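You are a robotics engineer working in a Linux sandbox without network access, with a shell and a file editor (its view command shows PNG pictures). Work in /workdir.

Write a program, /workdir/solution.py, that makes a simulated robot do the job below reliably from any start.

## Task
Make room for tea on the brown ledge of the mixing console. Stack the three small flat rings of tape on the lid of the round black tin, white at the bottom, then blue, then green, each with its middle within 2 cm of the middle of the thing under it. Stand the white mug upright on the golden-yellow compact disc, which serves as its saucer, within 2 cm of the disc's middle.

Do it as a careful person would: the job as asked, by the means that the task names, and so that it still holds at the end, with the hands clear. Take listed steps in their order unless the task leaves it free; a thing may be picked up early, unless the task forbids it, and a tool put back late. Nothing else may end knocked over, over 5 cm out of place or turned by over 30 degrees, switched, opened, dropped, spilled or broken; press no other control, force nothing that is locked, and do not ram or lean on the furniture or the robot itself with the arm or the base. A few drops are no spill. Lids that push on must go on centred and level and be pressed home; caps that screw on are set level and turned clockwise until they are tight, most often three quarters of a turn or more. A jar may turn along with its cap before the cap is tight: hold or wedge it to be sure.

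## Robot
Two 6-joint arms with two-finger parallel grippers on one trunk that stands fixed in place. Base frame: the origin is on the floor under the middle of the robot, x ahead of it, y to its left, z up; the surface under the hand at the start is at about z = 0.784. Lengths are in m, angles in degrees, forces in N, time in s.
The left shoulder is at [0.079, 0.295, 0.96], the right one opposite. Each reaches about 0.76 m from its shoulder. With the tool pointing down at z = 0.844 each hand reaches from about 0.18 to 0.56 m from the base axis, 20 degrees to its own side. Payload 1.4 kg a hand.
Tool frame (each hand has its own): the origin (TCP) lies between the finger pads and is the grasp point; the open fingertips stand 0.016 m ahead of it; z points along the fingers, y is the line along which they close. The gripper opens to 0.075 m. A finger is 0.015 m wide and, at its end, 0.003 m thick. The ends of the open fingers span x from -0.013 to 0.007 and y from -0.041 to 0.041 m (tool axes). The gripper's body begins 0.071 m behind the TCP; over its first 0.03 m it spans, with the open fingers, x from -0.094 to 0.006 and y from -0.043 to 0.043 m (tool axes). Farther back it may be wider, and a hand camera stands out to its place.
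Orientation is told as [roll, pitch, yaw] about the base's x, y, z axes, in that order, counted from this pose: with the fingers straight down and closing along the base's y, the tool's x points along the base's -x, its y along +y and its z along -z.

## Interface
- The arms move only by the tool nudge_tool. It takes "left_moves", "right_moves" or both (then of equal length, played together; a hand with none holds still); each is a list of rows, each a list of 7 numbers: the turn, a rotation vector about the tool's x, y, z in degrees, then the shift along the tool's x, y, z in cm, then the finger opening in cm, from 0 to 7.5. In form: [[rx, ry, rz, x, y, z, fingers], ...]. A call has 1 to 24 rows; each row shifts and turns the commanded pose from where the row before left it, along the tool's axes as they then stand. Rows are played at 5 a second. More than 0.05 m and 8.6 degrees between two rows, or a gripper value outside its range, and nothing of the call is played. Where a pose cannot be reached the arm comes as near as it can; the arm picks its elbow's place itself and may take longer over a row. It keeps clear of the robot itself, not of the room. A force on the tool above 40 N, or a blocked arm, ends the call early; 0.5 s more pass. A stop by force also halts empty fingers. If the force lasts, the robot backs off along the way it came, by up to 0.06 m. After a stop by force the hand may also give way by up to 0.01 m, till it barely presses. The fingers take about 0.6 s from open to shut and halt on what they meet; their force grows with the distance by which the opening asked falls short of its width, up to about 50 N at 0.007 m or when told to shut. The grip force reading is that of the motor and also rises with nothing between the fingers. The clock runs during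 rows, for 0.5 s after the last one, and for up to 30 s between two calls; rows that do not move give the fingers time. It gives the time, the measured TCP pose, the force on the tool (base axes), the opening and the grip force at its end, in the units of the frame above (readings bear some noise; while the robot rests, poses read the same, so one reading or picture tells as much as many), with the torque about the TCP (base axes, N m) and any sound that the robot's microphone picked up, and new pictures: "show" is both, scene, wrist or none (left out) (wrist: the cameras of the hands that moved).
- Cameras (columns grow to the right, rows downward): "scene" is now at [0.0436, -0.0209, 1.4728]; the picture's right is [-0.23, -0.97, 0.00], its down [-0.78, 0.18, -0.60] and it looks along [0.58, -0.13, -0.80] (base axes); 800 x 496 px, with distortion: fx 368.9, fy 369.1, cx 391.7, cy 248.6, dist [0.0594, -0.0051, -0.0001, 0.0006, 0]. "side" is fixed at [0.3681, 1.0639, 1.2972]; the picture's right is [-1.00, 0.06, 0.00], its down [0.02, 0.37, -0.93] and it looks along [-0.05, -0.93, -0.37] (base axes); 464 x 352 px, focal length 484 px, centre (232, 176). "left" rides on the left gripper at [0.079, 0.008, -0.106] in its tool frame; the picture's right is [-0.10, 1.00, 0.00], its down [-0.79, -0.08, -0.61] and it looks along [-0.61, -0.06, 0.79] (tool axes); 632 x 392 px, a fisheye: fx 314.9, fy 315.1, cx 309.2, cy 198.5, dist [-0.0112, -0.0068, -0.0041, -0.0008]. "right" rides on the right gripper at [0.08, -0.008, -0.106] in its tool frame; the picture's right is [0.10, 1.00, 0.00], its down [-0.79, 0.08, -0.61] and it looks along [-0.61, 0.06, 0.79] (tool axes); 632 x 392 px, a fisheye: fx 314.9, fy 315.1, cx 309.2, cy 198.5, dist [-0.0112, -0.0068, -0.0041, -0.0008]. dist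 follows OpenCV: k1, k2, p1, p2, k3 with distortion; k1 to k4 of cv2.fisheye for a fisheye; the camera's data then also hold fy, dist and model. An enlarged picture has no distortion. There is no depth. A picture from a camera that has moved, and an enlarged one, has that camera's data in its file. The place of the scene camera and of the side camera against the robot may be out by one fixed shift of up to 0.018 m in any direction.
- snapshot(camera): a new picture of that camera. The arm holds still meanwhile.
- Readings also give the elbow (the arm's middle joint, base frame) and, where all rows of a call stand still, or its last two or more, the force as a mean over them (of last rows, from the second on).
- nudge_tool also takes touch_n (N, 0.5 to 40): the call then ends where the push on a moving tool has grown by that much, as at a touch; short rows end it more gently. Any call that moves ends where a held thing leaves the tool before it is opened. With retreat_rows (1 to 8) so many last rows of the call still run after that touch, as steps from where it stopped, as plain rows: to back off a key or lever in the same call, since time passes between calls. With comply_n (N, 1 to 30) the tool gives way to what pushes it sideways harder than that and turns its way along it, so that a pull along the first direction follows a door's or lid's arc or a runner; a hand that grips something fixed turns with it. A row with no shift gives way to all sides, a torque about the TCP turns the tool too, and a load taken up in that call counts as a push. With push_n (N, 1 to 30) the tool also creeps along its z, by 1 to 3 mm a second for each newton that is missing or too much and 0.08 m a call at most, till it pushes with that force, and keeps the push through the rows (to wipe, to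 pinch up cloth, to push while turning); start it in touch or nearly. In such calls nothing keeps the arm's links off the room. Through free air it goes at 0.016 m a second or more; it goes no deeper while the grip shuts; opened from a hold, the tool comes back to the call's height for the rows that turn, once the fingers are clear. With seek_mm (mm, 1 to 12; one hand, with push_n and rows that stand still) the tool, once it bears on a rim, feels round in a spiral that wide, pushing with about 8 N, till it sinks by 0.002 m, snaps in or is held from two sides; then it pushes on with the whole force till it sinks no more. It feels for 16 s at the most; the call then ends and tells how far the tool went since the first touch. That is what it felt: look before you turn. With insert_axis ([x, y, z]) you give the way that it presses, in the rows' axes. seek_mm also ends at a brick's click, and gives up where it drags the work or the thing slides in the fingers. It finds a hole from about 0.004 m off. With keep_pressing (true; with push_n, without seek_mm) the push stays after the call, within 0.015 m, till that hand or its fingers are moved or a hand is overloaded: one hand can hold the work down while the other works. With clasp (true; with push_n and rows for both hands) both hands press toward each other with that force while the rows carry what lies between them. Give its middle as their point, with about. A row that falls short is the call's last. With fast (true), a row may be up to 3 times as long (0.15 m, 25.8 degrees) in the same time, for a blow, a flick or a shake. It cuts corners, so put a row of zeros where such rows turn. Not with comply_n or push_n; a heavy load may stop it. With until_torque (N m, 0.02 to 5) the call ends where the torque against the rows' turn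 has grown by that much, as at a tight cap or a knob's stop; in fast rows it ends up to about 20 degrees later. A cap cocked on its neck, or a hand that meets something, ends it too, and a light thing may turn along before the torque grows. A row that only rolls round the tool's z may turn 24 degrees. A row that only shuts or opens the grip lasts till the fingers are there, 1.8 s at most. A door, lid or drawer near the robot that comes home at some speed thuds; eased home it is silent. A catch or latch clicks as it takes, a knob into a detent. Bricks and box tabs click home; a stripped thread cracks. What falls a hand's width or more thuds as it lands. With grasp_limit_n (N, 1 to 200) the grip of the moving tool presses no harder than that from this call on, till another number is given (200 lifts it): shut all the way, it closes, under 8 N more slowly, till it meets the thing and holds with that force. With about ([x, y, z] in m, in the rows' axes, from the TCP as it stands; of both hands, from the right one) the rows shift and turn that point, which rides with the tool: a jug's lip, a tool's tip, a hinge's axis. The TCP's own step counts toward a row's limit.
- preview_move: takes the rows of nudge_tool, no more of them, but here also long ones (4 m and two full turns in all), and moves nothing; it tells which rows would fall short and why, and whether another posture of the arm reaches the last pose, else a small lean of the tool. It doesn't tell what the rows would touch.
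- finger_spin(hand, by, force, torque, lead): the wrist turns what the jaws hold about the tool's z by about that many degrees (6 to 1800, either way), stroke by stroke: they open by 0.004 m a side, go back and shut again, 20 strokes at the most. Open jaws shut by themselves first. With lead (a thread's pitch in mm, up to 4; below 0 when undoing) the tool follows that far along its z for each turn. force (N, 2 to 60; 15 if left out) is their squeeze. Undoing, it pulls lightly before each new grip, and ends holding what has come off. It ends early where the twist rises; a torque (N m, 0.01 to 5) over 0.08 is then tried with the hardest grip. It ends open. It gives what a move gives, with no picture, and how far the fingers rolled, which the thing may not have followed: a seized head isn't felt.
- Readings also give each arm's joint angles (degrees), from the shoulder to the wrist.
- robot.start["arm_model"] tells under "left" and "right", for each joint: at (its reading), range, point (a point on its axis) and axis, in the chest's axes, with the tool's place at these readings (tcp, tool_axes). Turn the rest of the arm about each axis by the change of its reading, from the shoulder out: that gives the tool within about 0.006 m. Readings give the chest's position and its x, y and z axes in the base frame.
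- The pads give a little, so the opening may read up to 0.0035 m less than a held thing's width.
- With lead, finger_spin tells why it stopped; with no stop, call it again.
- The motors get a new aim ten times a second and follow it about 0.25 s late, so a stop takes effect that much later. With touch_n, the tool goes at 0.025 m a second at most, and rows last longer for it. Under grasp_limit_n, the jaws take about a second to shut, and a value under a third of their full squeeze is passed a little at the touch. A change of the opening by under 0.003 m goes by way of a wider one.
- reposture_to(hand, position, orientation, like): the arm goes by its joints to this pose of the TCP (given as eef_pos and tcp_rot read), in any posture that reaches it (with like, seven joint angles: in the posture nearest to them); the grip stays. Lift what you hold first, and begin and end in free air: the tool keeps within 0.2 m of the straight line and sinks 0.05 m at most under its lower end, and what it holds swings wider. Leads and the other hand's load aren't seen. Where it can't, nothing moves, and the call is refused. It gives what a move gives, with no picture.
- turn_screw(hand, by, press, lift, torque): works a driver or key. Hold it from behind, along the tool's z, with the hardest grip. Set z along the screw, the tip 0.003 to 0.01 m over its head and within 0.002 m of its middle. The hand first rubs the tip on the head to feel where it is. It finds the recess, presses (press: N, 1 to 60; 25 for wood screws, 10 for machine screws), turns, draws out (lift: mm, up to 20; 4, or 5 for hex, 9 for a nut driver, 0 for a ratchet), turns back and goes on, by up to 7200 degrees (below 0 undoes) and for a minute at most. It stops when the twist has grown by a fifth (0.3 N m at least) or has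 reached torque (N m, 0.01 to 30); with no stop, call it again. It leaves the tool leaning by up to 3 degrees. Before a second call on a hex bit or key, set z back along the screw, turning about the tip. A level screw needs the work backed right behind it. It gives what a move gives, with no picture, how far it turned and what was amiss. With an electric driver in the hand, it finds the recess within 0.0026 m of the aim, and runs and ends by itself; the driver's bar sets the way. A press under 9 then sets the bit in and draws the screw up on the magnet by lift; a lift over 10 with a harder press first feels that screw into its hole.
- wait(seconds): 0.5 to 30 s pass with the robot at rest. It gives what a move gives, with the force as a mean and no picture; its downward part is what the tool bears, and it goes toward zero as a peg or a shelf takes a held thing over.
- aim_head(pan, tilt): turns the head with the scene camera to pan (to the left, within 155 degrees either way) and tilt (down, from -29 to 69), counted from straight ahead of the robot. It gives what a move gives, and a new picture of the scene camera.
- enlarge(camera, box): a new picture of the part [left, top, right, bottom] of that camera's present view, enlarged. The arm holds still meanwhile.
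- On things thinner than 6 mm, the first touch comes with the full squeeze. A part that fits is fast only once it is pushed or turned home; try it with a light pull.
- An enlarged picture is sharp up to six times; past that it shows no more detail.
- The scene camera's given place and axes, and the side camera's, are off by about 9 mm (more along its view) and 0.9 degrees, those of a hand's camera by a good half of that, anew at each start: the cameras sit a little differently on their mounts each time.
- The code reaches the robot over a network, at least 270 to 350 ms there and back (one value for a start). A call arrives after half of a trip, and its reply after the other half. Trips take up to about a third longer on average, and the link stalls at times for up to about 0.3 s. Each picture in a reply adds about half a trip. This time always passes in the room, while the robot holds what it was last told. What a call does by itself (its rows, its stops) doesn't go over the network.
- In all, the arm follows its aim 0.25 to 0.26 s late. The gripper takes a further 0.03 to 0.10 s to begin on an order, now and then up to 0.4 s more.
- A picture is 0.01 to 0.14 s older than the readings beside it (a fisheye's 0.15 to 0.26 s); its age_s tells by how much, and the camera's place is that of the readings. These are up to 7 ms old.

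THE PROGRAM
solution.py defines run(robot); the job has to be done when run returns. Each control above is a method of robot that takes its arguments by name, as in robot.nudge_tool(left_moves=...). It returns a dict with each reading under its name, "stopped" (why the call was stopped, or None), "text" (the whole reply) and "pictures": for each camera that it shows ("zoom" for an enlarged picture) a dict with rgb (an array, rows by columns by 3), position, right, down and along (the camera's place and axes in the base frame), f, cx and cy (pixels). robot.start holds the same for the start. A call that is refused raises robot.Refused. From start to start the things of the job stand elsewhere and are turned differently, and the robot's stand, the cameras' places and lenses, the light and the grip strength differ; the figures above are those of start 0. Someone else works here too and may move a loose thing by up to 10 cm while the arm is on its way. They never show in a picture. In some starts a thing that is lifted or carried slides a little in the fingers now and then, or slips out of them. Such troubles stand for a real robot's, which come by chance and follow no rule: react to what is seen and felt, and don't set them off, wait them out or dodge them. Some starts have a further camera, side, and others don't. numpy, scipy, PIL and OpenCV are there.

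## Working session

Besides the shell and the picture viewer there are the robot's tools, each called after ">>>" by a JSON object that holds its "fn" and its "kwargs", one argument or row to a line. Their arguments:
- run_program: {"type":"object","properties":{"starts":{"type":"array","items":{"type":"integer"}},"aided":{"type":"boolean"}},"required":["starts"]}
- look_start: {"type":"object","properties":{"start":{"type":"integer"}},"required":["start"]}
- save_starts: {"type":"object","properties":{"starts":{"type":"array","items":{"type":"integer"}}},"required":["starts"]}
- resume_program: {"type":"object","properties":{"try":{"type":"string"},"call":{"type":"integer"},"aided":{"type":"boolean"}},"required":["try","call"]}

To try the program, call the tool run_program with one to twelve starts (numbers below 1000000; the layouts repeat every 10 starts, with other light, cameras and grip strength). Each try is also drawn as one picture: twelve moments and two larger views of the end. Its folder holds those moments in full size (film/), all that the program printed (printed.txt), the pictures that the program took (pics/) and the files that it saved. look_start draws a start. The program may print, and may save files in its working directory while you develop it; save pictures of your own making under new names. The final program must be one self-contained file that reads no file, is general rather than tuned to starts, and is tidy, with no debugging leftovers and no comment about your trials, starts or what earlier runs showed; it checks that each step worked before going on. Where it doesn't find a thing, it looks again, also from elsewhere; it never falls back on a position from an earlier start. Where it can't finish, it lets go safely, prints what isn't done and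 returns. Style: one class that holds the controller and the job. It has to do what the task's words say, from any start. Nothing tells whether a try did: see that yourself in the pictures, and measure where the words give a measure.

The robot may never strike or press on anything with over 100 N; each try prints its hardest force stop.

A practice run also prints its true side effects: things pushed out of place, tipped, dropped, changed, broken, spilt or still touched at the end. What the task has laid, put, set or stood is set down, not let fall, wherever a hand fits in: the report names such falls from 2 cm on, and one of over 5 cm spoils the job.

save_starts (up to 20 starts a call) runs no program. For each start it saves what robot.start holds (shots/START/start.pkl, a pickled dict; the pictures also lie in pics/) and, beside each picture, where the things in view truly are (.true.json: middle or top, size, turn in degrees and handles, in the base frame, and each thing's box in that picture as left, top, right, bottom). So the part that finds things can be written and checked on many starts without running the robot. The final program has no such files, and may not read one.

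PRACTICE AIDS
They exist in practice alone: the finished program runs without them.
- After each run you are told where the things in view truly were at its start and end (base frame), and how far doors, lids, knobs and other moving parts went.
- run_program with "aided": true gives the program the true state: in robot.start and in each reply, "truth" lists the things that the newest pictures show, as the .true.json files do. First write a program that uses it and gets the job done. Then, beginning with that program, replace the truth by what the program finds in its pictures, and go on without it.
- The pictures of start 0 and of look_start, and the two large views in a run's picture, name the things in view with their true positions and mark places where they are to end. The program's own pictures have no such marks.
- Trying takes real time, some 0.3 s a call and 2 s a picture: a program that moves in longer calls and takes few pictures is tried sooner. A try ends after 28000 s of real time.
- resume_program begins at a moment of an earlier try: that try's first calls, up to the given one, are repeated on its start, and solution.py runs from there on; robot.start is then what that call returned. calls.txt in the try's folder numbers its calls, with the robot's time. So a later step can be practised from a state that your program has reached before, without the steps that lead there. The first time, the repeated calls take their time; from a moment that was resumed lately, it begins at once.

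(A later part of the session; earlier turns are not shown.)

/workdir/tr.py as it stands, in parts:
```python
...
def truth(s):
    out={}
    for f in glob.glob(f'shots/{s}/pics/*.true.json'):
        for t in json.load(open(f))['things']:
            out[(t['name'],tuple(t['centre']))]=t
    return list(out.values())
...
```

View /workdir/pics/m_a.png

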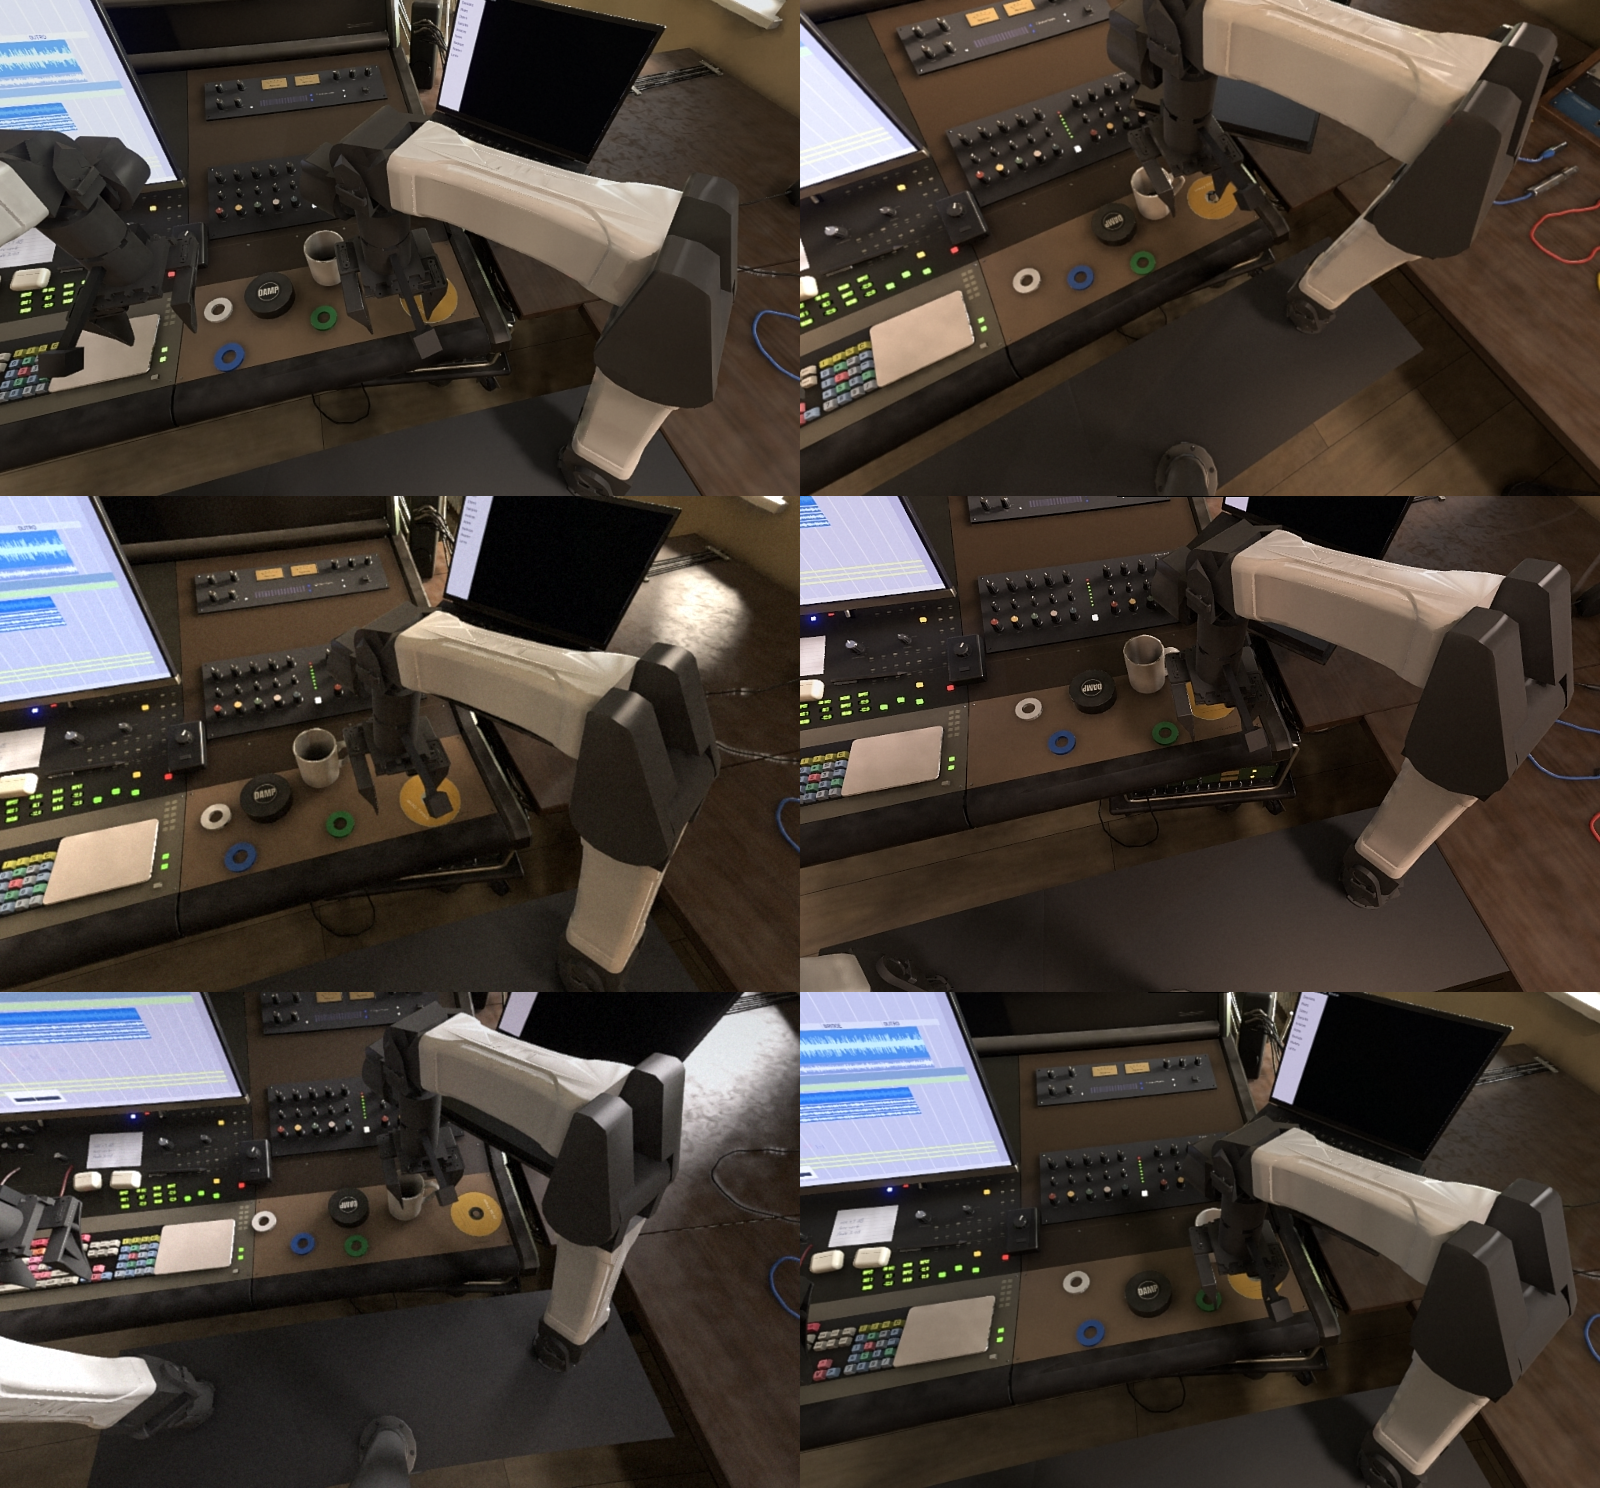

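View /workdir/pics/m_b.png

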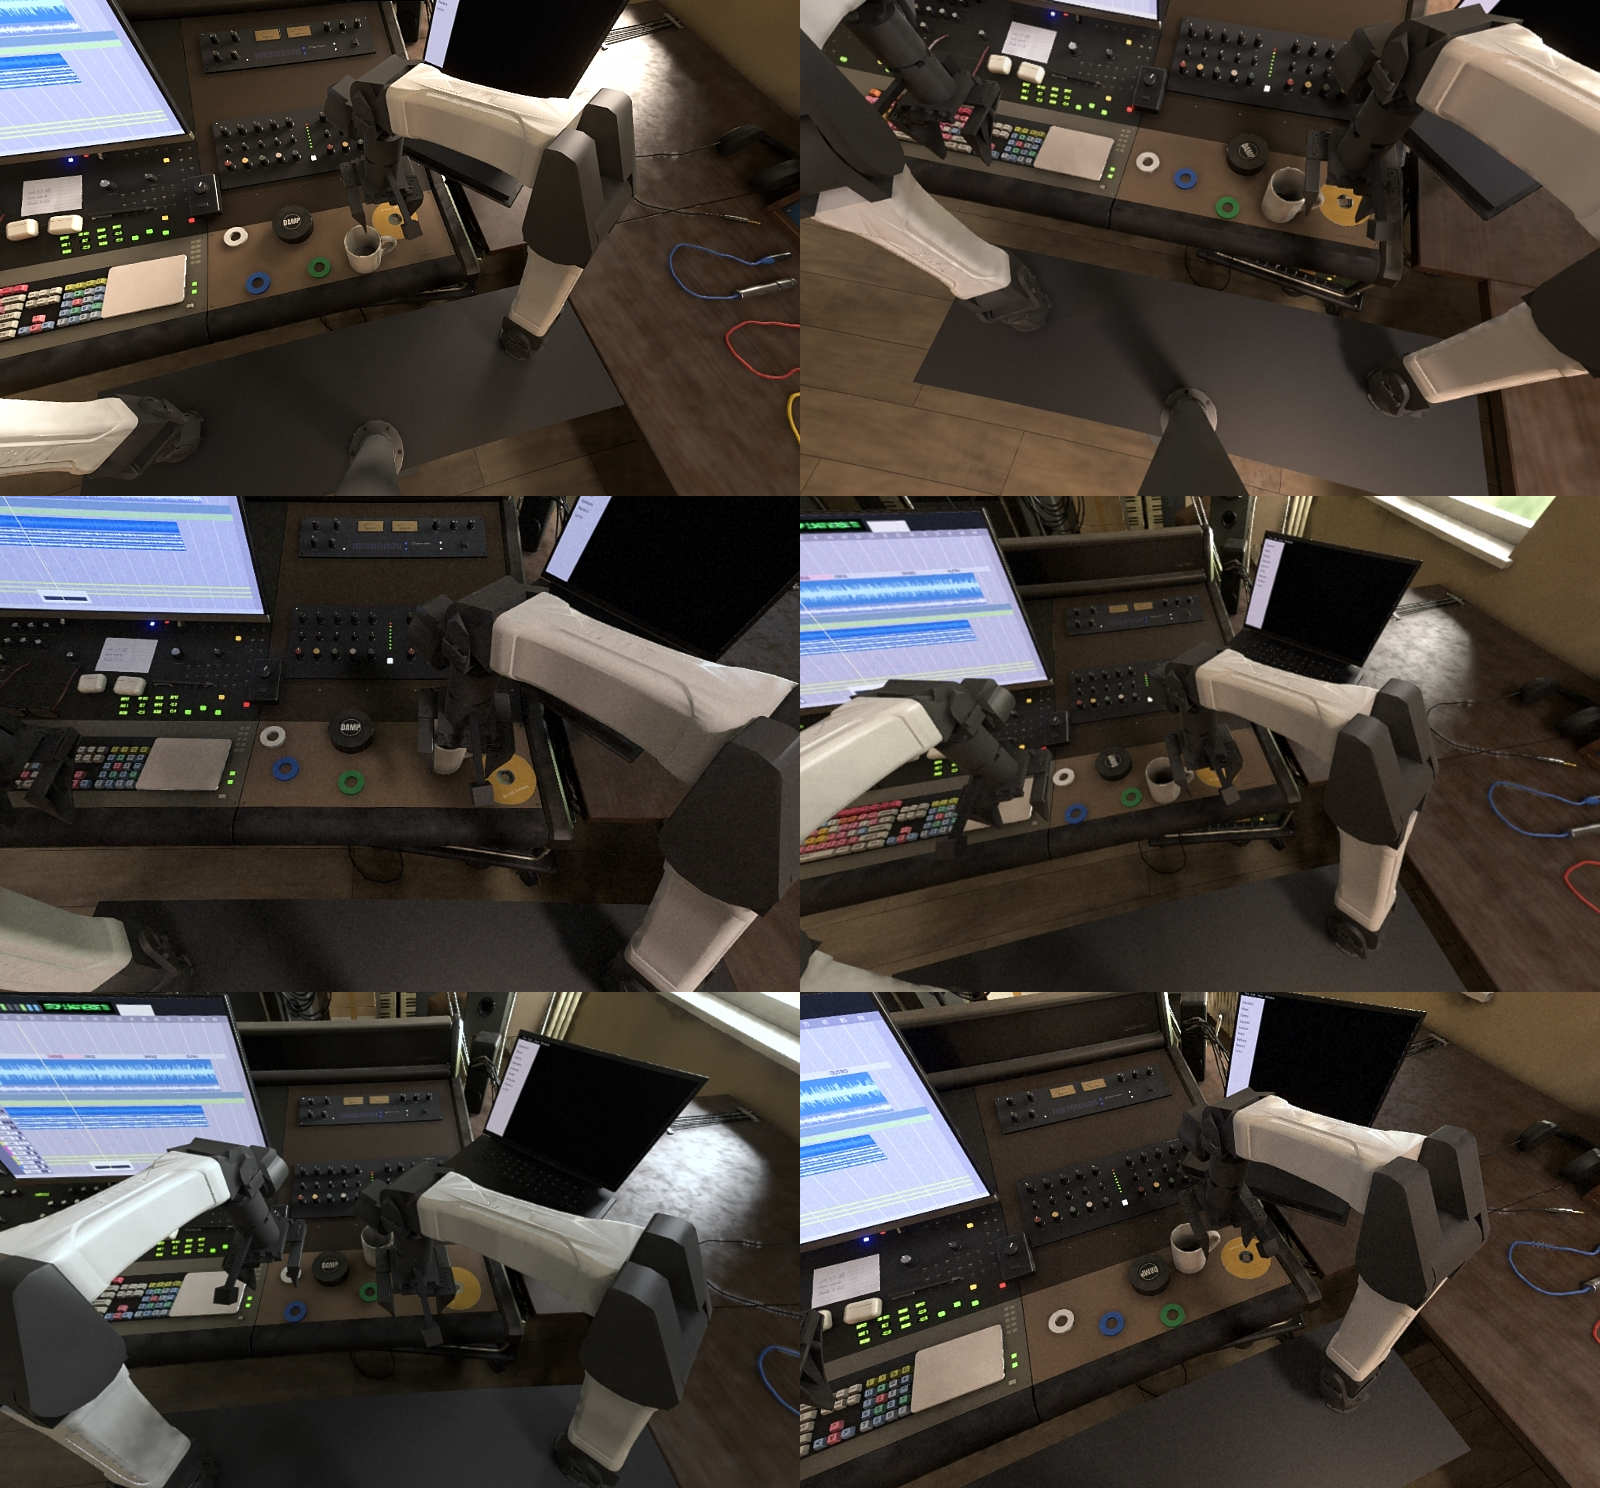

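```bash
cd /workdir; python3 -c "
import pickle,numpy as np,cv2
from PIL import Image
def P(s,c): return pickle.load(open(f'shots/{s}/start.pkl','rb'))['pictures'][c]['rgb']
def g(i): return (255*(i/255.)**0.6).astype(np.uint8)
M=np.vstack([np.hstack([g(P(0,'left')),g(P(0,'right'))]),np.hstack([g(P(10,'left')),g(P(4,'right'))])])
Image.fromarray(M).save('pics/m_c.png')
M=np.hstack([cv2.resize(g(P(s,'side')),None,fx=1.7,fy=1.7,interpolation=cv2.INTER_CUBIC) for s in (10,2)])
Image.fromarray(M).save('pics/m_d.png')
for s in range(20):
  d=pickle.load(open(f'shots/{s}/start.pkl','rb'))['pictures']
  print(s,[(c,d[c]['rgb'].shape,d[c]['f'],d[c]['cx'],d[c]['cy']) for c in ('scene','left','right')],d['side']['position'])
"
```

```text
0 [('scene', (496, 800, 3), 368.9, 391.7, 248.6), ('left', (392, 632, 3), 314.9, 309.2, 198.5), ('right', (392, 632, 3), 314.9, 309.2, 198.5)] [0.3681 1.0639 1.2972]
1 [('scene', (496, 800, 3), 335.8, 391.7, 248.6), ('left', (392, 632, 3), 314.9, 309.2, 198.5), ('right', (392, 632, 3), 314.9, 309.2, 198.5)] [-0.282  -1.0589  1.1281]
2 [('scene', (496, 800, 3), 397.7, 391.7, 248.6), ('left', (392, 632, 3), 314.9, 309.2, 198.5), ('right', (392, 632, 3), 314.9, 309.2, 198.5)] [-0.066   0.8404  1.0718]
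3 [('scene', (496, 800, 3), 389.1, 391.7, 248.6), ('left', (392, 632, 3), 314.9, 309.2, 198.5), ('right', (392, 632, 3), 314.9, 309.2, 198.5)] [0.7001 0.8276 1.2434]
4 [('scene', (496, 800, 3), 327.4, 391.7, 248.6), ('left', (392, 632, 3), 314.9, 309.2, 198.5), ('right', (392, 632, 3), 314.9, 309.2, 198.5)] [1.0917 0.1916 1.2709]
5 [('scene', (496, 800, 3), 379.3, 391.7, 248.6), ('left', (392, 632, 3), 314.9, 309.2, 198.5), ('right', (392, 632, 3), 314.9, 309.2, 198.5)] [ 0.1094 -0.7246  1.1555]
6 [('scene', (496, 800, 3), 311.4, 391.7, 248.6), ('left', (392, 632, 3), 314.9, 309.2, 198.5), ('right', (392, 632, 3), 314.9, 309.2, 198.5)] [-0.1449  0.8548  1.0687]
7 [('scene', (496, 800, 3), 337.2, 391.7, 248.6), ('left', (392, 632, 3), 314.9, 309.2, 198.5), ('right', (392, 632, 3), 314.9, 309.2, 198.5)] [0.8448 1.1574 1.1259]
8 [('scene', (496, 800, 3), 383.5, 391.7, 248.6), ('left', (392, 632, 3), 314.9, 309.2, 198.5), ('right', (392, 632, 3), 314.9, 309.2, 198.5)] [1.1119 0.303  1.2846]
9 [('scene', (496, 800, 3), 294.9, 391.7, 248.6), ('left', (392, 632, 3), 314.9, 309.2, 198.5), ('right', (392, 632, 3), 314.9, 309.2, 198.5)] [1.0976 0.1766 1.1049]
10 [('scene', (496, 800, 3), 304.8, 391.7, 248.6), ('left', (392, 632, 3), 314.9, 309.2, 198.5), ('right', (392, 632, 3), 314.9, 309.2, 198.5)] [1.3368 0.2796 1.3646]
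11 [('scene', (496, 800, 3), 344.1, 391.7, 248.6), ('left', (392, 632, 3), 314.9, 309.2, 198.5), ('right', (392, 632, 3), 314.9, 309.2, 198.5)] [1.114  0.072  1.1875]
12 [('scene', (496, 800, 3), 359.6, 391.7, 248.6), ('left', (392, 632, 3), 314.9, 309.2, 198.5), ('right', (392, 632, 3), 314.9, 309.2, 198.5)] [0.9537 1.4604 1.531 ]
13 [('scene', (496, 800, 3), 317.5, 391.7, 248.6), ('left', (392, 632, 3), 314.9, 309.2, 198.5), ('right', (392, 632, 3), 314.9, 309.2, 198.5)] [1.1577 0.2422 1.2574]
14 [('scene', (496, 800, 3), 333.8, 391.7, 248.6), ('left', (392, 632, 3), 314.9, 309.2, 198.5), ('right', (392, 632, 3), 314.9, 309.2, 198.5)] [1.106  0.0189 1.2536]
15 [('scene', (496, 800, 3), 302.6, 391.7, 248.6), ('left', (392, 632, 3), 314.9, 309.2, 198.5), ('right', (392, 632, 3), 314.9, 309.2, 198.5)] [-0.0481 -0.6477  1.1947]
16 [('scene', (496, 800, 3), 315.8, 391.7, 248.6), ('left', (392, 632, 3), 314.9, 309.2, 198.5), ('right', (392, 632, 3), 314.9, 309.2, 198.5)] [0.8019 1.1929 1.2016]
17 [('scene', (496, 800, 3), 312.3, 391.7, 248.6), ('left', (392, 632, 3), 314.9, 309.2, 198.5), ('right', (392, 632, 3), 314.9, 309.2, 198.5)] [1.154  0.1663 1.2192]
18 [('scene', (496, 800, 3), 334.9, 391.7, 248.6), ('left', (392, 632, 3), 314.9, 309.2, 198.5), ('right', (392, 632, 3), 314.9, 309.2, 198.5)] [0.9955 0.995  1.429 ]
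19 [('scene', (496, 800, 3), 360.2, 391.7, 248.6), ('left', (392, 632, 3), 314.9, 309.2, 198.5), ('right', (392, 632, 3), 314.9, 309.2, 198.5)] [0.7916 0.7977 1.2578]
```

View /workdir/pics/m_c.png

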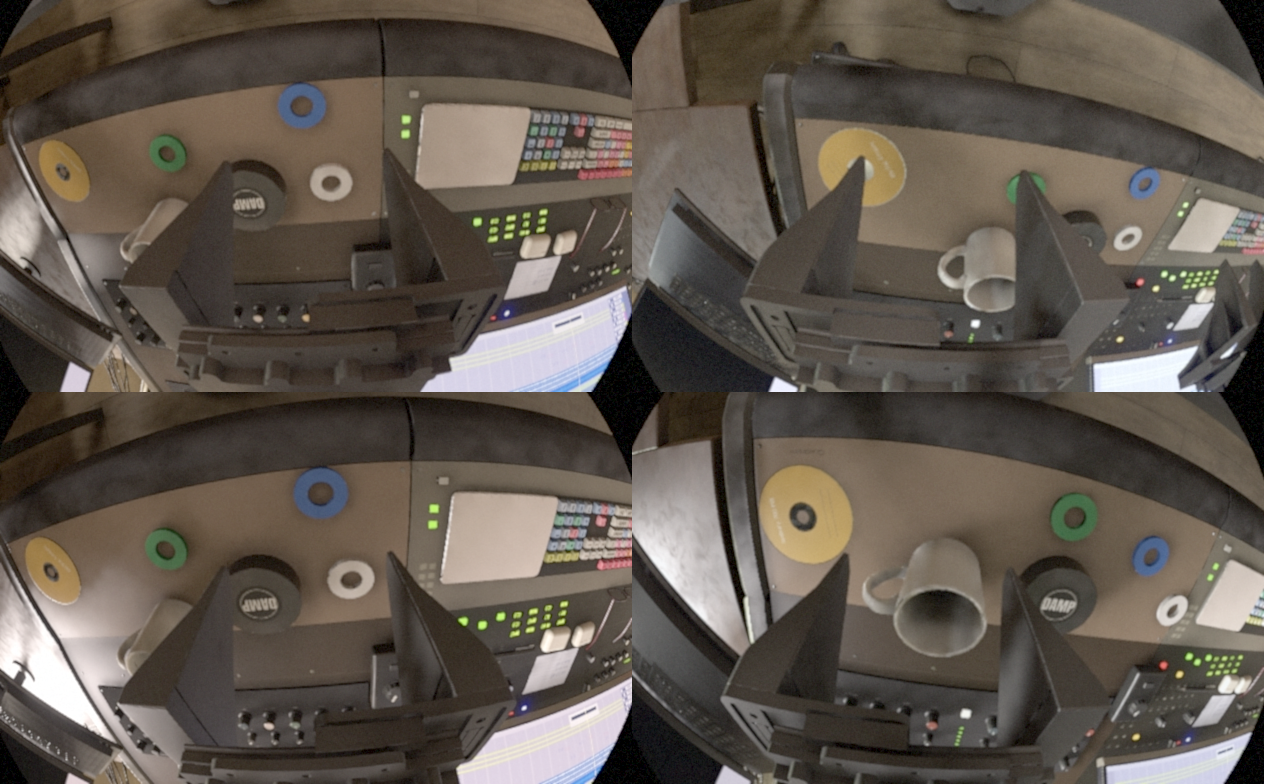

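View /workdir/pics/m_d.png

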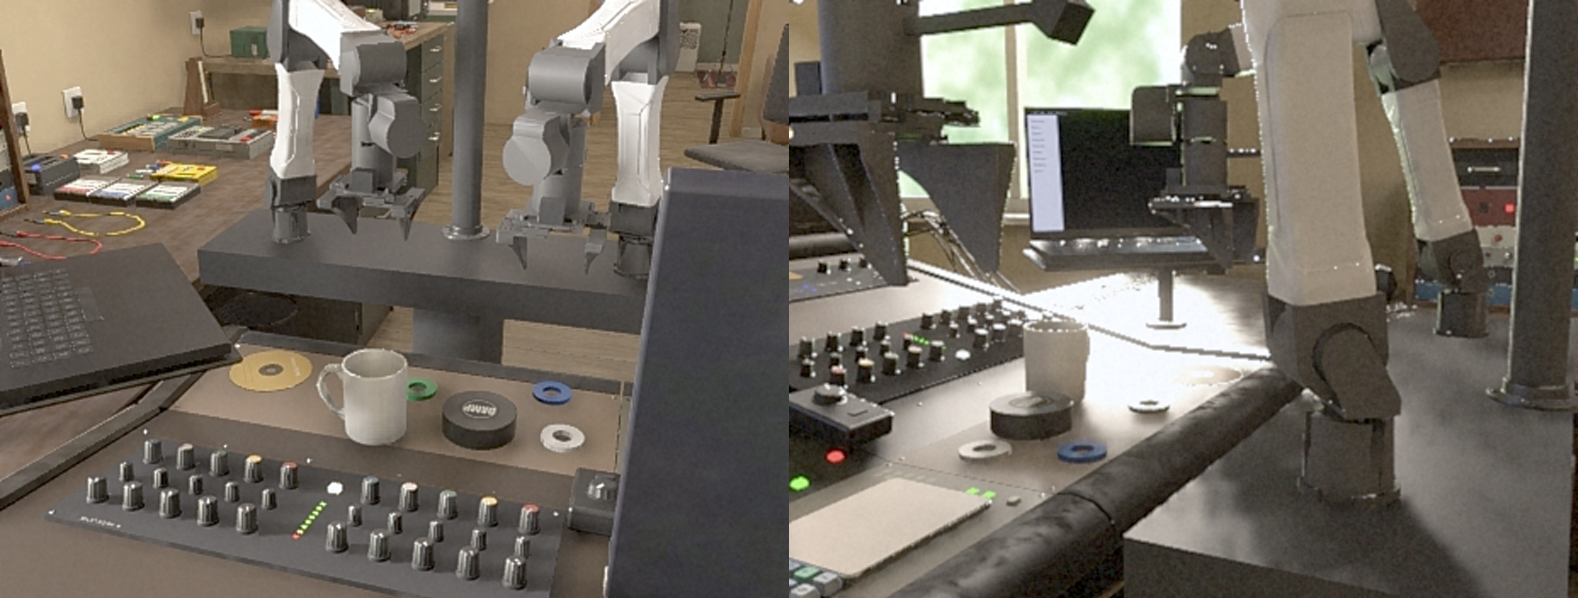

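```bash
cd /workdir; cat > kin.py <<'E'
import numpy as np, pickle
from scipy.spatial.transform import Rotation as Rot
from scipy.optimize import least_squares
R0=np.diag([-1.,1,-1])
def rpy(r): return Rot.from_euler('xyz',r,degrees=True).as_matrix()@R0
class Arm:
    def __init__(s,m,chest):
        s.at=np.array(m['at']);s.rng=np.array(m['range']);s.p=np.array(m['point'])+chest;s.a=np.array(m['axis']);s.tcp=np.array(m['tcp'])+chest;s.R=np.array(m['tool_axes']).T
    def fk(s,q):
        p=s.tcp.copy();R=s.R.copy()
        for i in (6,5,4,3,1,0):
            M=Rot.from_rotvec(s.a[i]/np.linalg.norm(s.a[i])*np.radians(q[i]-s.at[i])).as_matrix()
            p=s.p[i]+M@(p-s.p[i]);R=M@R
        return p,R
    def ik(s,p,R,q0=None):
        idx=[0,1,3,4,5,6]
        q=(s.at if q0 is None else q0).copy()
        def f(x):
            q[idx]=x;pp,RR=s.fk(q)
            return np.r_[(pp-p)*1000,Rot.from_matrix(RR@R.T).as_rotvec()*200]
        r=least_squares(f,q[idx],bounds=(s.rng[idx,0],s.rng[idx,1]))
        q[idx]=r.x
        return q.copy(),np.linalg.norm(r.fun)
if __name__=='__main__':
    d=pickle.load(open('shots/0/start.pkl','rb'))
    A=Arm(d['arm_model']['left'],np.array(d['chest position']))
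    np.set_printoptions(precision=1,suppress=True)
    for z in (0.80,0.86,0.93):
      for tilt in (0,10,20,30):
        out=[]
        for r in np.arange(0.2,0.72,0.01):
            q,e=A.ik(np.array([0.06+r,0.3,z]),rpy([0,-tilt,0]))
            if e<0.5: out.append((r,q))
        print(z,tilt,'%.2f'%out[0][0],out[0][1],'%.2f'%out[-1][0],out[-1][1])
    P={}
    for s in range(10):
        from tr import truth
        for t in truth(s):
            if 'size' in t and t['name'] not in('trackpad','volume controller'):
                c=np.array(t['centre'][:2]); print(s,t['name'][-5:],c*100,'L %.2f R %.2f'%(np.hypot(*(c-[.06,.3])),np.hypot(*(c-[.06,-.3]))),end=' | ')
        print()
E
python3 kin.py
```

```text
0.8 0 0.20 [  0.   10.2   0.  138.9  30.9  90.    0. ] 0.48 [ 0.  72.5  0.  31.  76.5 90.   0. ]
0.8 10 0.20 [  0.    1.    0.  148.2  20.8  90.    0. ] 0.52 [ 0.  70.9  0.  33.4 65.8 90.   0. ]
0.8 20 0.20 [  0.   -8.    0.  157.5  10.5  90.    0. ] 0.57 [ 0.  78.2  0.  19.4 62.4 90.   0. ]
0.8 30 0.20 [  0.  -16.7   0.  166.9  -0.2  90.    0. ] 0.61 [ 0.  75.7  0.  26.9 47.4 90.   0. ]
0.86 0 0.20 [  0.    0.9   0.  132.2  46.9  90.    0. ] 0.47 [ 0.  68.5  0.  25.3 86.2 90.   0. ]
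0.86 10 0.20 [  0.   -9.2   0.  140.4  38.8  90.    0. ] 0.51 [ 0.  66.8  0.  27.7 75.5 90.   0. ]
0.86 20 0.20 [  0.  -19.7   0.  148.7  31.   90.    0. ] 0.55 [ 0.  64.6  0.  32.8 62.5 90.   0. ]
0.86 30 0.20 [  0.  -30.7   0.  157.1  23.7  90.    0. ] 0.60 [ 0.  71.1  0.  22.5 56.4 90.   0. ]
0.93 0 0.20 [  0.   -4.9   0.  120.7  64.2  90.    0. ] 0.43 [ 0.  51.3  0.  42.2 86.5 90.   0. ]
0.93 10 0.20 [  0.  -14.8   0.  127.9  56.9  90.    0. ] 0.48 [ 0.  55.7  0.  33.  81.3 90.   0. ]
0.93 20 0.20 [  0.  -25.    0.  135.2  49.8  90.    0. ] 0.53 [ 0.  61.1  0.  23.4 75.5 90.   0. ]
0.93 30 0.20 [  0.  -35.6   0.  142.7  43.   90.    0. ] 0.57 [ 0.  57.5  0.  33.  59.6 90.   0. ]
0  tape [47.1 23.4] L 0.42 R 0.67 | 0 r tin [47.5 13. ] L 0.45 R 0.60 | 0  tape [36.6 20.9] L 0.32 R 0.59 | 0  tape [40.5  3.1] L 0.44 R 0.48 | 0 mug [51.3 -1.3] L 0.55 R 0.54 | 0  disc [ 40.7 -18.7] L 0.60 R 0.36 | 
1  tape [39.5 12.7] L 0.38 R 0.54 | 1 r tin [42.4 -7.9] L 0.53 R 0.43 | 1  tape [34.9  3.1] L 0.39 R 0.44 | 1  tape [31.7 -9.4] L 0.47 R 0.33 | 1 mug [ 43.3 -19.8] L 0.62 R 0.39 | 1  disc [ 39.  -30.9] L 0.69 R 0.33 | 
2  tape [46.5 19.3] L 0.42 R 0.64 | 2 r tin [47.5  9.7] L 0.46 R 0.57 | 2  tape [37.3 15.1] L 0.35 R 0.55 | 2  tape [39.  -2.8] L 0.47 R 0.43 | 2 mug [51.5 -2.9] L 0.56 R 0.53 | 2  disc [ 40.1 -20.8] L 0.61 R 0.35 | 
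3  tape [54.2 18.2] L 0.50 R 0.68 | 3 r tin [54.7  4.8] L 0.55 R 0.60 | 3  tape [44.7 12.4] L 0.43 R 0.57 | 3  tape [42.  -7.7] L 0.52 R 0.42 | 3 mug [56.2 -8.7] L 0.63 R 0.55 | 3  disc [ 49.  -18.9] L 0.65 R 0.44 | 
4  tape [42.4 22.8] L 0.37 R 0.64 | 4 r tin [42.7  3. ] L 0.46 R 0.49 | 4  tape [35.5 14.1] L 0.34 R 0.53 | 4  tape [33.3  2.3] L 0.39 R 0.42 | 4 mug [ 42.  -11.8] L 0.55 R 0.40 | 4  disc [ 37.9 -26.3] L 0.65 R 0.32 | 
5  tape [48.9 13.5] L 0.46 R 0.61 | 5 r tin [42.8 -1.1] L 0.48 R 0.47 | 5  tape [37.1 10.9] L 0.36 R 0.51 | 5  tape [ 39.8 -12.9] L 0.55 R 0.38 | 5 mug [ 52.1 -18.2] L 0.67 R 0.48 | 5  disc [ 44.  -24.1] L 0.66 R 0.38 | 
6  tape [46.1 23.5] L 0.41 R 0.67 | 6 r tin [45.5  9.5] L 0.45 R 0.56 | 6  tape [32.7 19.1] L 0.29 R 0.56 | 6  tape [33.2  5.2] L 0.37 R 0.44 | 6 mug [32.9 -7.5] L 0.46 R 0.35 | 6  disc [ 42.1 -15.5] L 0.58 R 0.39 | 
7  tape [44.5 20.2] L 0.40 R 0.63 | 7 r tin [50.5 -1.8] L 0.55 R 0.53 | 7  tape [42.1 10.8] L 0.41 R 0.54 | 7  tape [36.8  0.2] L 0.43 R 0.43 | 7 mug [ 39.4 -12.6] L 0.54 R 0.38 | 7  disc [ 44.  -24.9] L 0.67 R 0.38 | 
8  tape [49.7 26.1] L 0.44 R 0.71 | 8 r tin [50.4  9.5] L 0.49 R 0.59 | 8  tape [42.  22.2] L 0.37 R 0.63 | 8  tape [39.   8.9] L 0.39 R 0.51 | 8 mug [ 44.7 -11.3] L 0.57 R 0.43 | 8  disc [ 40.6 -21.6] L 0.62 R 0.36 | 
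9  tape [52.5 22.4] L 0.47 R 0.70 | 9 r tin [53.2  9. ] L 0.52 R 0.61 | 9  tape [41.1 18.9] L 0.37 R 0.60 | 9  tape [42.7  5.4] L 0.44 R 0.51 | 9 mug [43.  -5.2] L 0.51 R 0.45 | 9  disc [ 47.  -18.3] L 0.63 R 0.43 | 
```

```bash
cd /workdir; cat > explib.py <<'E'
import numpy as np, pickle, time
from scipy.spatial.transform import Rotation as Rot
np.set_printoptions(precision=4,suppress=True,linewidth=200)
R0=np.diag([-1.,1,-1])
def rpy(r): return Rot.from_euler('xyz',r,degrees=True).as_matrix()@R0
def torpy(R): return Rot.from_matrix(R@R0).as_euler('xyz',degrees=True)
SH={'left':np.array([.06,.3]),'right':np.array([.06,-.3])}
def az(h,p): return np.degrees(np.arctan2(p[1]-SH[h][1],p[0]-SH[h][0]))
class X:
    def __init__(s,robot):
        s.r=robot;s.last=robot.start;s.log=[]
        s.cmd={h:(np.array(robot.start[h+'_eef_pos']),rpy(robot.start[h+'_tcp_rot'])) for h in SH}
        s.g={h:7.5 for h in SH}
        s.log.append(('start',None,dict(robot.start)))
    def rows(s,h,p,R,g=None,step=0.03,n=None):
        p0,Ra=s.cmd[h];p=np.array(p,float)
        rv=Rot.from_matrix(Ra.T@R).as_rotvec()
        n=n or int(max(1,np.ceil(np.linalg.norm(p-p0)/step),np.ceil(np.degrees(np.linalg.norm(rv))/7)))
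        if g is not None: s.g[h]=g
        out=[];Rk=Ra
        for k in range(n):
            out.append([*np.degrees(rv/n),*(Rk.T@(p-p0)/n*100),s.g[h]]);Rk=Rk@Rot.from_rotvec(rv/n).as_matrix()
        s.cmd[h]=(p,R)
        return [[float(v) for v in r] for r in out]
    def note(s,tag,o,hs=()):
        s.last=o;s.log.append((tag,{h:(s.cmd[h][0].copy(),s.cmd[h][1].copy()) for h in SH},dict(o)))
        for h in hs:
            print('%-10s t%.1f %s cmd'%(tag,o['clock'],h[0]),s.cmd[h][0],'err mm',np.round((np.array(o[h+'_eef_pos'])-s.cmd[h][0])*1000,1),'rot',np.round(np.degrees(Rot.from_matrix(rpy(o[h+'_tcp_rot'])@s.cmd[h][1].T).as_rotvec()),1),'F',o[h+'_ft_force'],'op',o[h+'_opening'],o[h+'_grasp_force'],o['stopped'] or '')
        return o
    def go(s,h,p,R,g=None,step=0.03,hold=0,tag='go',n=None,**k):
        rows=s.rows(h,p,R,g,step,n)+[[0]*6+[s.g[h]]]*hold
        return s.note(tag,s.r.nudge_tool(**{h+'_moves':rows},**k),[h])
    def save(s): pickle.dump(s.log,open('log.pkl','wb'))
E
cat > e1.py <<'E'
def run(robot):
    x=X(robot)
    try:
        x.go('left',[0.22,0.48,1.02],rpy([0,-10,45]),tag='parkL')
        x.go('right',[0.2,-0.45,1.02],rpy([0,-10,-45]),tag='parkR')
        print(x.last['text'])
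        o=x.note('head',robot.aim_head(pan=0,tilt=60)); print(o['text'])
        o=x.note('zoom',robot.enlarge(camera='scene',box=[200,130,600,378])); print(o['text'], o['pictures'].keys())
        print({a:b for a,b in o['pictures']['zoom'].items() if a!='rgb'},o['pictures']['zoom']['rgb'].shape)
        x.go('left',[0.32,0.25,0.98],rpy([0,-10,-10]),show='wrist')
        print(x.last['text'])
        for p in ([0.38,0.2,0.93],[0.42,0.08,0.93],[0.366,0.209,0.87],[0.366,0.209,0.83]):
            x.go('left',p,rpy([0,-22,az('left',p)]),hold=2,show='both')
        o=x.note('zoom',robot.enlarge(camera='left',box=[210,90,410,250]))
        print({a:b for a,b in o['pictures']['zoom'].items() if a!='rgb'},o['pictures']['zoom']['rgb'].shape)
        R=x.cmd['left'][1]
        x.go('left',[0.37,0.12,0.84],R,g=6.5)
        x.go('left',[0.37,0.12,0.825],R)
        for z in np.arange(0.82,0.783,-0.003):
            x.go('left',[0.37,0.12,z],R,hold=2,tag='down')
        x.note('snap',robot.snapshot(camera='left'))
        x.note('snap',robot.snapshot(camera='side'))
        for z in np.arange(0.787,0.82,0.003):
            x.go('left',[0.37,0.12,z],R,hold=2,tag='up')
        x.go('left',[0.37,0.12,0.83],R)
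        x.go('left',[0.37,0.12,0.78],R,step=0.005,touch_n=4,tag='touch')
        print(x.last['text'])
        x.go('left',[0.37,0.12,0.78],R,hold=2,tag='zero')
        x.go('left',[0.37,0.12,0.83],R,tag='up5')
        x.go('left',[0.37,0.12,0.93],R,tag='up')
    finally: x.save()
E
cat explib.py e1.py > solution.py
```

```text
(no output)
```

>>> {"fn": "run_program", "kwargs": {
  "starts": [0],
  "aided": true
}}

```text
start 0: the program ran to its end; ended at 71 s after 43 calls; force stops 0; side effects: none; picture: runs/002_start0/film.png
truly, at the start (base frame, m): splicing tape middle [0.471, 0.234, 0.789], turned -42.0 degrees; drum damper tin middle [0.475, 0.13, 0.801], turned -90.0 degrees; splicing tape middle [0.366, 0.209, 0.789], turned 131.0 degrees; splicing tape middle [0.405, 0.031, 0.789], turned -65.0 degrees; mug middle [0.513, -0.013, 0.834], turned -90.0 degrees; blank disc middle [0.407, -0.187, 0.787], turned 31.0 degrees; shift button middle [0.36, 0.334, 0.789], slid to -0.0 (shut 0.0, open 0.002); trackpad middle [0.432, 0.422, 0.79], turned -91.0 degrees; volume controller cut button middle [0.591, 0.289, 0.828], slid to -0.0 (shut 0.0, open 0.002); talkback button middle [0.578, 0.332, 0.796], slid to -0.0 (shut 0.0, open 0.002); volume controller trim knob middle [0.631, 0.289, 0.841], turned to 162.0 degrees (shut 0.0, open 270.0); volume controller middle [0.624, 0.289, 0.818], turned -90.0 degrees; mono button middle [0.559, 0.39, 0.792], slid to -0.0 (shut 0.0, open 0.002); number pad key middle [0.386, 0.512, 0.791], slid to -0.0 (shut 0.0, open 0.002); number pad key middle [0.405, 0.512, 0.791], slid to -0.0 (shut 0.0, open 0.002); number pad key middle [0.424, 0.512, 0.791], slid to -0.0 (shut 0.0, open 0.002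)
truly, at the end (base frame, m): splicing tape middle [0.471, 0.234, 0.789], turned -42.0 degrees; drum damper tin middle [0.475, 0.13, 0.801], turned -90.0 degrees; splicing tape middle [0.366, 0.209, 0.789], turned 131.0 degrees; splicing tape middle [0.405, 0.031, 0.789], turned -65.0 degrees; mug middle [0.513, -0.013, 0.834], turned -90.0 degrees; blank disc middle [0.407, -0.187, 0.787], turned 31.0 degrees; shift button middle [0.36, 0.334, 0.789], slid to -0.0 (shut 0.0, open 0.002); volume controller cut button middle [0.591, 0.289, 0.828], slid to -0.0 (shut 0.0, open 0.002); volume controller trim knob middle [0.631, 0.289, 0.841], turned to 162.0 degrees (shut 0.0, open 270.0); volume controller middle [0.624, 0.289, 0.818], turned -90.0 degrees; talkback button middle [0.578, 0.332, 0.796], slid to -0.0 (shut 0.0, open 0.002); equaliser mid a gain knob middle [0.693, 0.14, 0.836], turned to 135.0 degrees (shut 0.0, open 270.0); equaliser presence a gain knob middle [0.693, 0.099, 0.836], turned to 135.0 degrees (shut 0.0, open 270.0); trackpad middle [0.432, 0.422, 0.79], turned -91.0 degrees; equaliser bass a gain knob middle [0.693, 0.181, 0.836], turned to 135.0 degrees (shut 0.0, open 270.0); equaliser air a gain knob middle [0.693, 0.058, 0.836], turned to 135.0 degrees (shut 0.0, open 270.0)
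truly, parts that move: shift button slides from 0 (shut) to 2 (open) mm: -0 at the start, -0 to -0 on the way, -0 at the end; volume controller cut button slides from 0 (shut) to 2 (open) mm: -0 at the start, -0 to -0 on the way, -0 at the end; talkback button slides from 0 (shut) to 2 (open) mm: -0 at the start, -0 to -0 on the way, -0 at the end; volume controller trim knob turns from 0 (shut) to 270 (open) degrees: 162 at the start, 162 to 162 on the way, 162 at the end; mono button slides from 0 (shut) to 2 (open) mm: -0 at the start, -0 to -0 on the way, -0 at the end; number pad key slides from 0 (shut) to 2 (open) mm: -0 at the start, -0 to -0 on the way, -0 at the end; east key slides from 0 (shut) to 2 (open) mm: -0 at the start, -0 to -0 on the way, -0 at the end; dim button slides from 0 (shut) to 2 (open) mm: -0 at the start, -0 to -0 on the way, -0 at the end
 [ 1.7 -2.   5.6] rot [-0.6 -0.3 -0. ] F [-1.4, -0.4, 4.1] op 0.0648 0.0 
up         t54.8 l cmd [0.37  0.12  0.802] err mm [ 1.7 -1.9  2.8] rot [-0.6 -0.3 -0. ] F [-0.8, 1.3, 1.9] op 0.0648 0.1 
up         t56.3 l cmd [0.37  0.12  0.805] err mm [ 1.3 -2.   0. ] rot [-0.6 -0.3 -0. ] F [0.8, -0.1, 0.0] op 0.0651 0.1 
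up         t57.8 l cmd [0.37  0.12  0.808] err mm [ 1.  -2.1 -2.8] rot [-0.6 -0.3 -0.1] F [1.3, 0.1, -1.0] op 0.0651 0.0 
up         t59.4 l cmd [0.37  0.12  0.811] err mm [-1.2 -0.7 -5.7] rot [-0.2  0.3 -0.1] F [0.2, 0.1, -2.8] op 0.0651 0.0 
up         t60.9 l cmd [0.37  0.12  0.814] err mm [-4.6  1.  -6.7] rot [ 0.2  1.  -0.1] F [0.2, 0.3, -2.9] op 0.0651 0.0 
up         t62.3 l cmd [0.37  0.12  0.817] err mm [-2.9  0.8 -6. ] rot [0.1 0.8 0. ] F [0.4, 0.1, -2.7] op 0.0651 0.0 
go         t63.5 l cmd [0.37 0.12 0.83] err mm [-3.9  1.7 -6.4] rot [0.1 0.8 0. ] F [-1.4, 0.5, -2.6] op 0.0651 0.1 
touch      t66.0 l cmd [0.37 0.12 0.78] err mm [ 1.5 -2.  25. ] rot [-0.6 -0.3 -0. ] F [0.2, -0.2, 0.7] op 0.0651 0.1 stopped in row 8 (left hand): the force on the tool changed by as much as was asked; the commanded pose now lies on the row's line, as far along as the tool got
clock: 66.0
left_eef_pos: [0.3715, 0.118, 0.805]
left_tcp_rot: [-0.5, -22.5, -16.4]
left_ft_force: [0.2, -0.2, 0.7]
left_ft_torque: [0.0, 0.01, -0.01]
left_opening: 0.0651
left_grasp_force: 0.1
left_joint angles: [31.0, 21.4, 0.0, 122.2, 14.4, 95.0, 13.5]
left_elbow: [0.1598, 0.2399, 1.2061]
right_eef_pos: [0.1965, -0.4489, 1.0177]
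right_tcp_rot: [-0.1, -9.8, -45.2]
right_ft_force: [-0.2, 0.0, 0.2]
right_ft_torque: [0.01, -0.01, 0.02]
right_opening: 0.075
right_grasp_force: 0.1
right_joint angles: [-47.2, -13.9, 0.0, 107.1, 77.0, 89.8, -2.1]
right_elbow: [0.031, -0.2681, 1.2158]
left joints allow a turn about the tool's z of: [140.0, -100.0]
chest position: [-0.0001, 0.0001, 0.96]
chest axes: [[1.0, 0.0, 0.0], [0.0, 1.0, 0.0], [0.0, 0.0, 1.0]]
head pan, tilt: [0.1, 59.9]
stopped in row 8 (left hand): the force on the tool changed by as much as was asked; the commanded pose now lies on the row's line, as far along as the tool got
zero       t67.5 l cmd [0.37 0.12 0.78] err mm [ 1.5 -1.9 25. ] rot [-0.6 -0.3 -0. ] F [0.1, -0.5, 1.0] op 0.0651 0.0 
up5        t68.8 l cmd [0.37 0.12 0.83] err mm [ 0.2  0.  17.6] rot [-0.3  0.3  0. ] F [-1.4, 0.8, -2.2] op 0.0651 0.1 
up         t70.5 l cmd [0.37 0.12 0.93] err mm [ 0.2  0.  20. ] rot [-0.2  0.3 -0.1] F [0.4, 0.6, -2.2] op 0.0651 0.0
```

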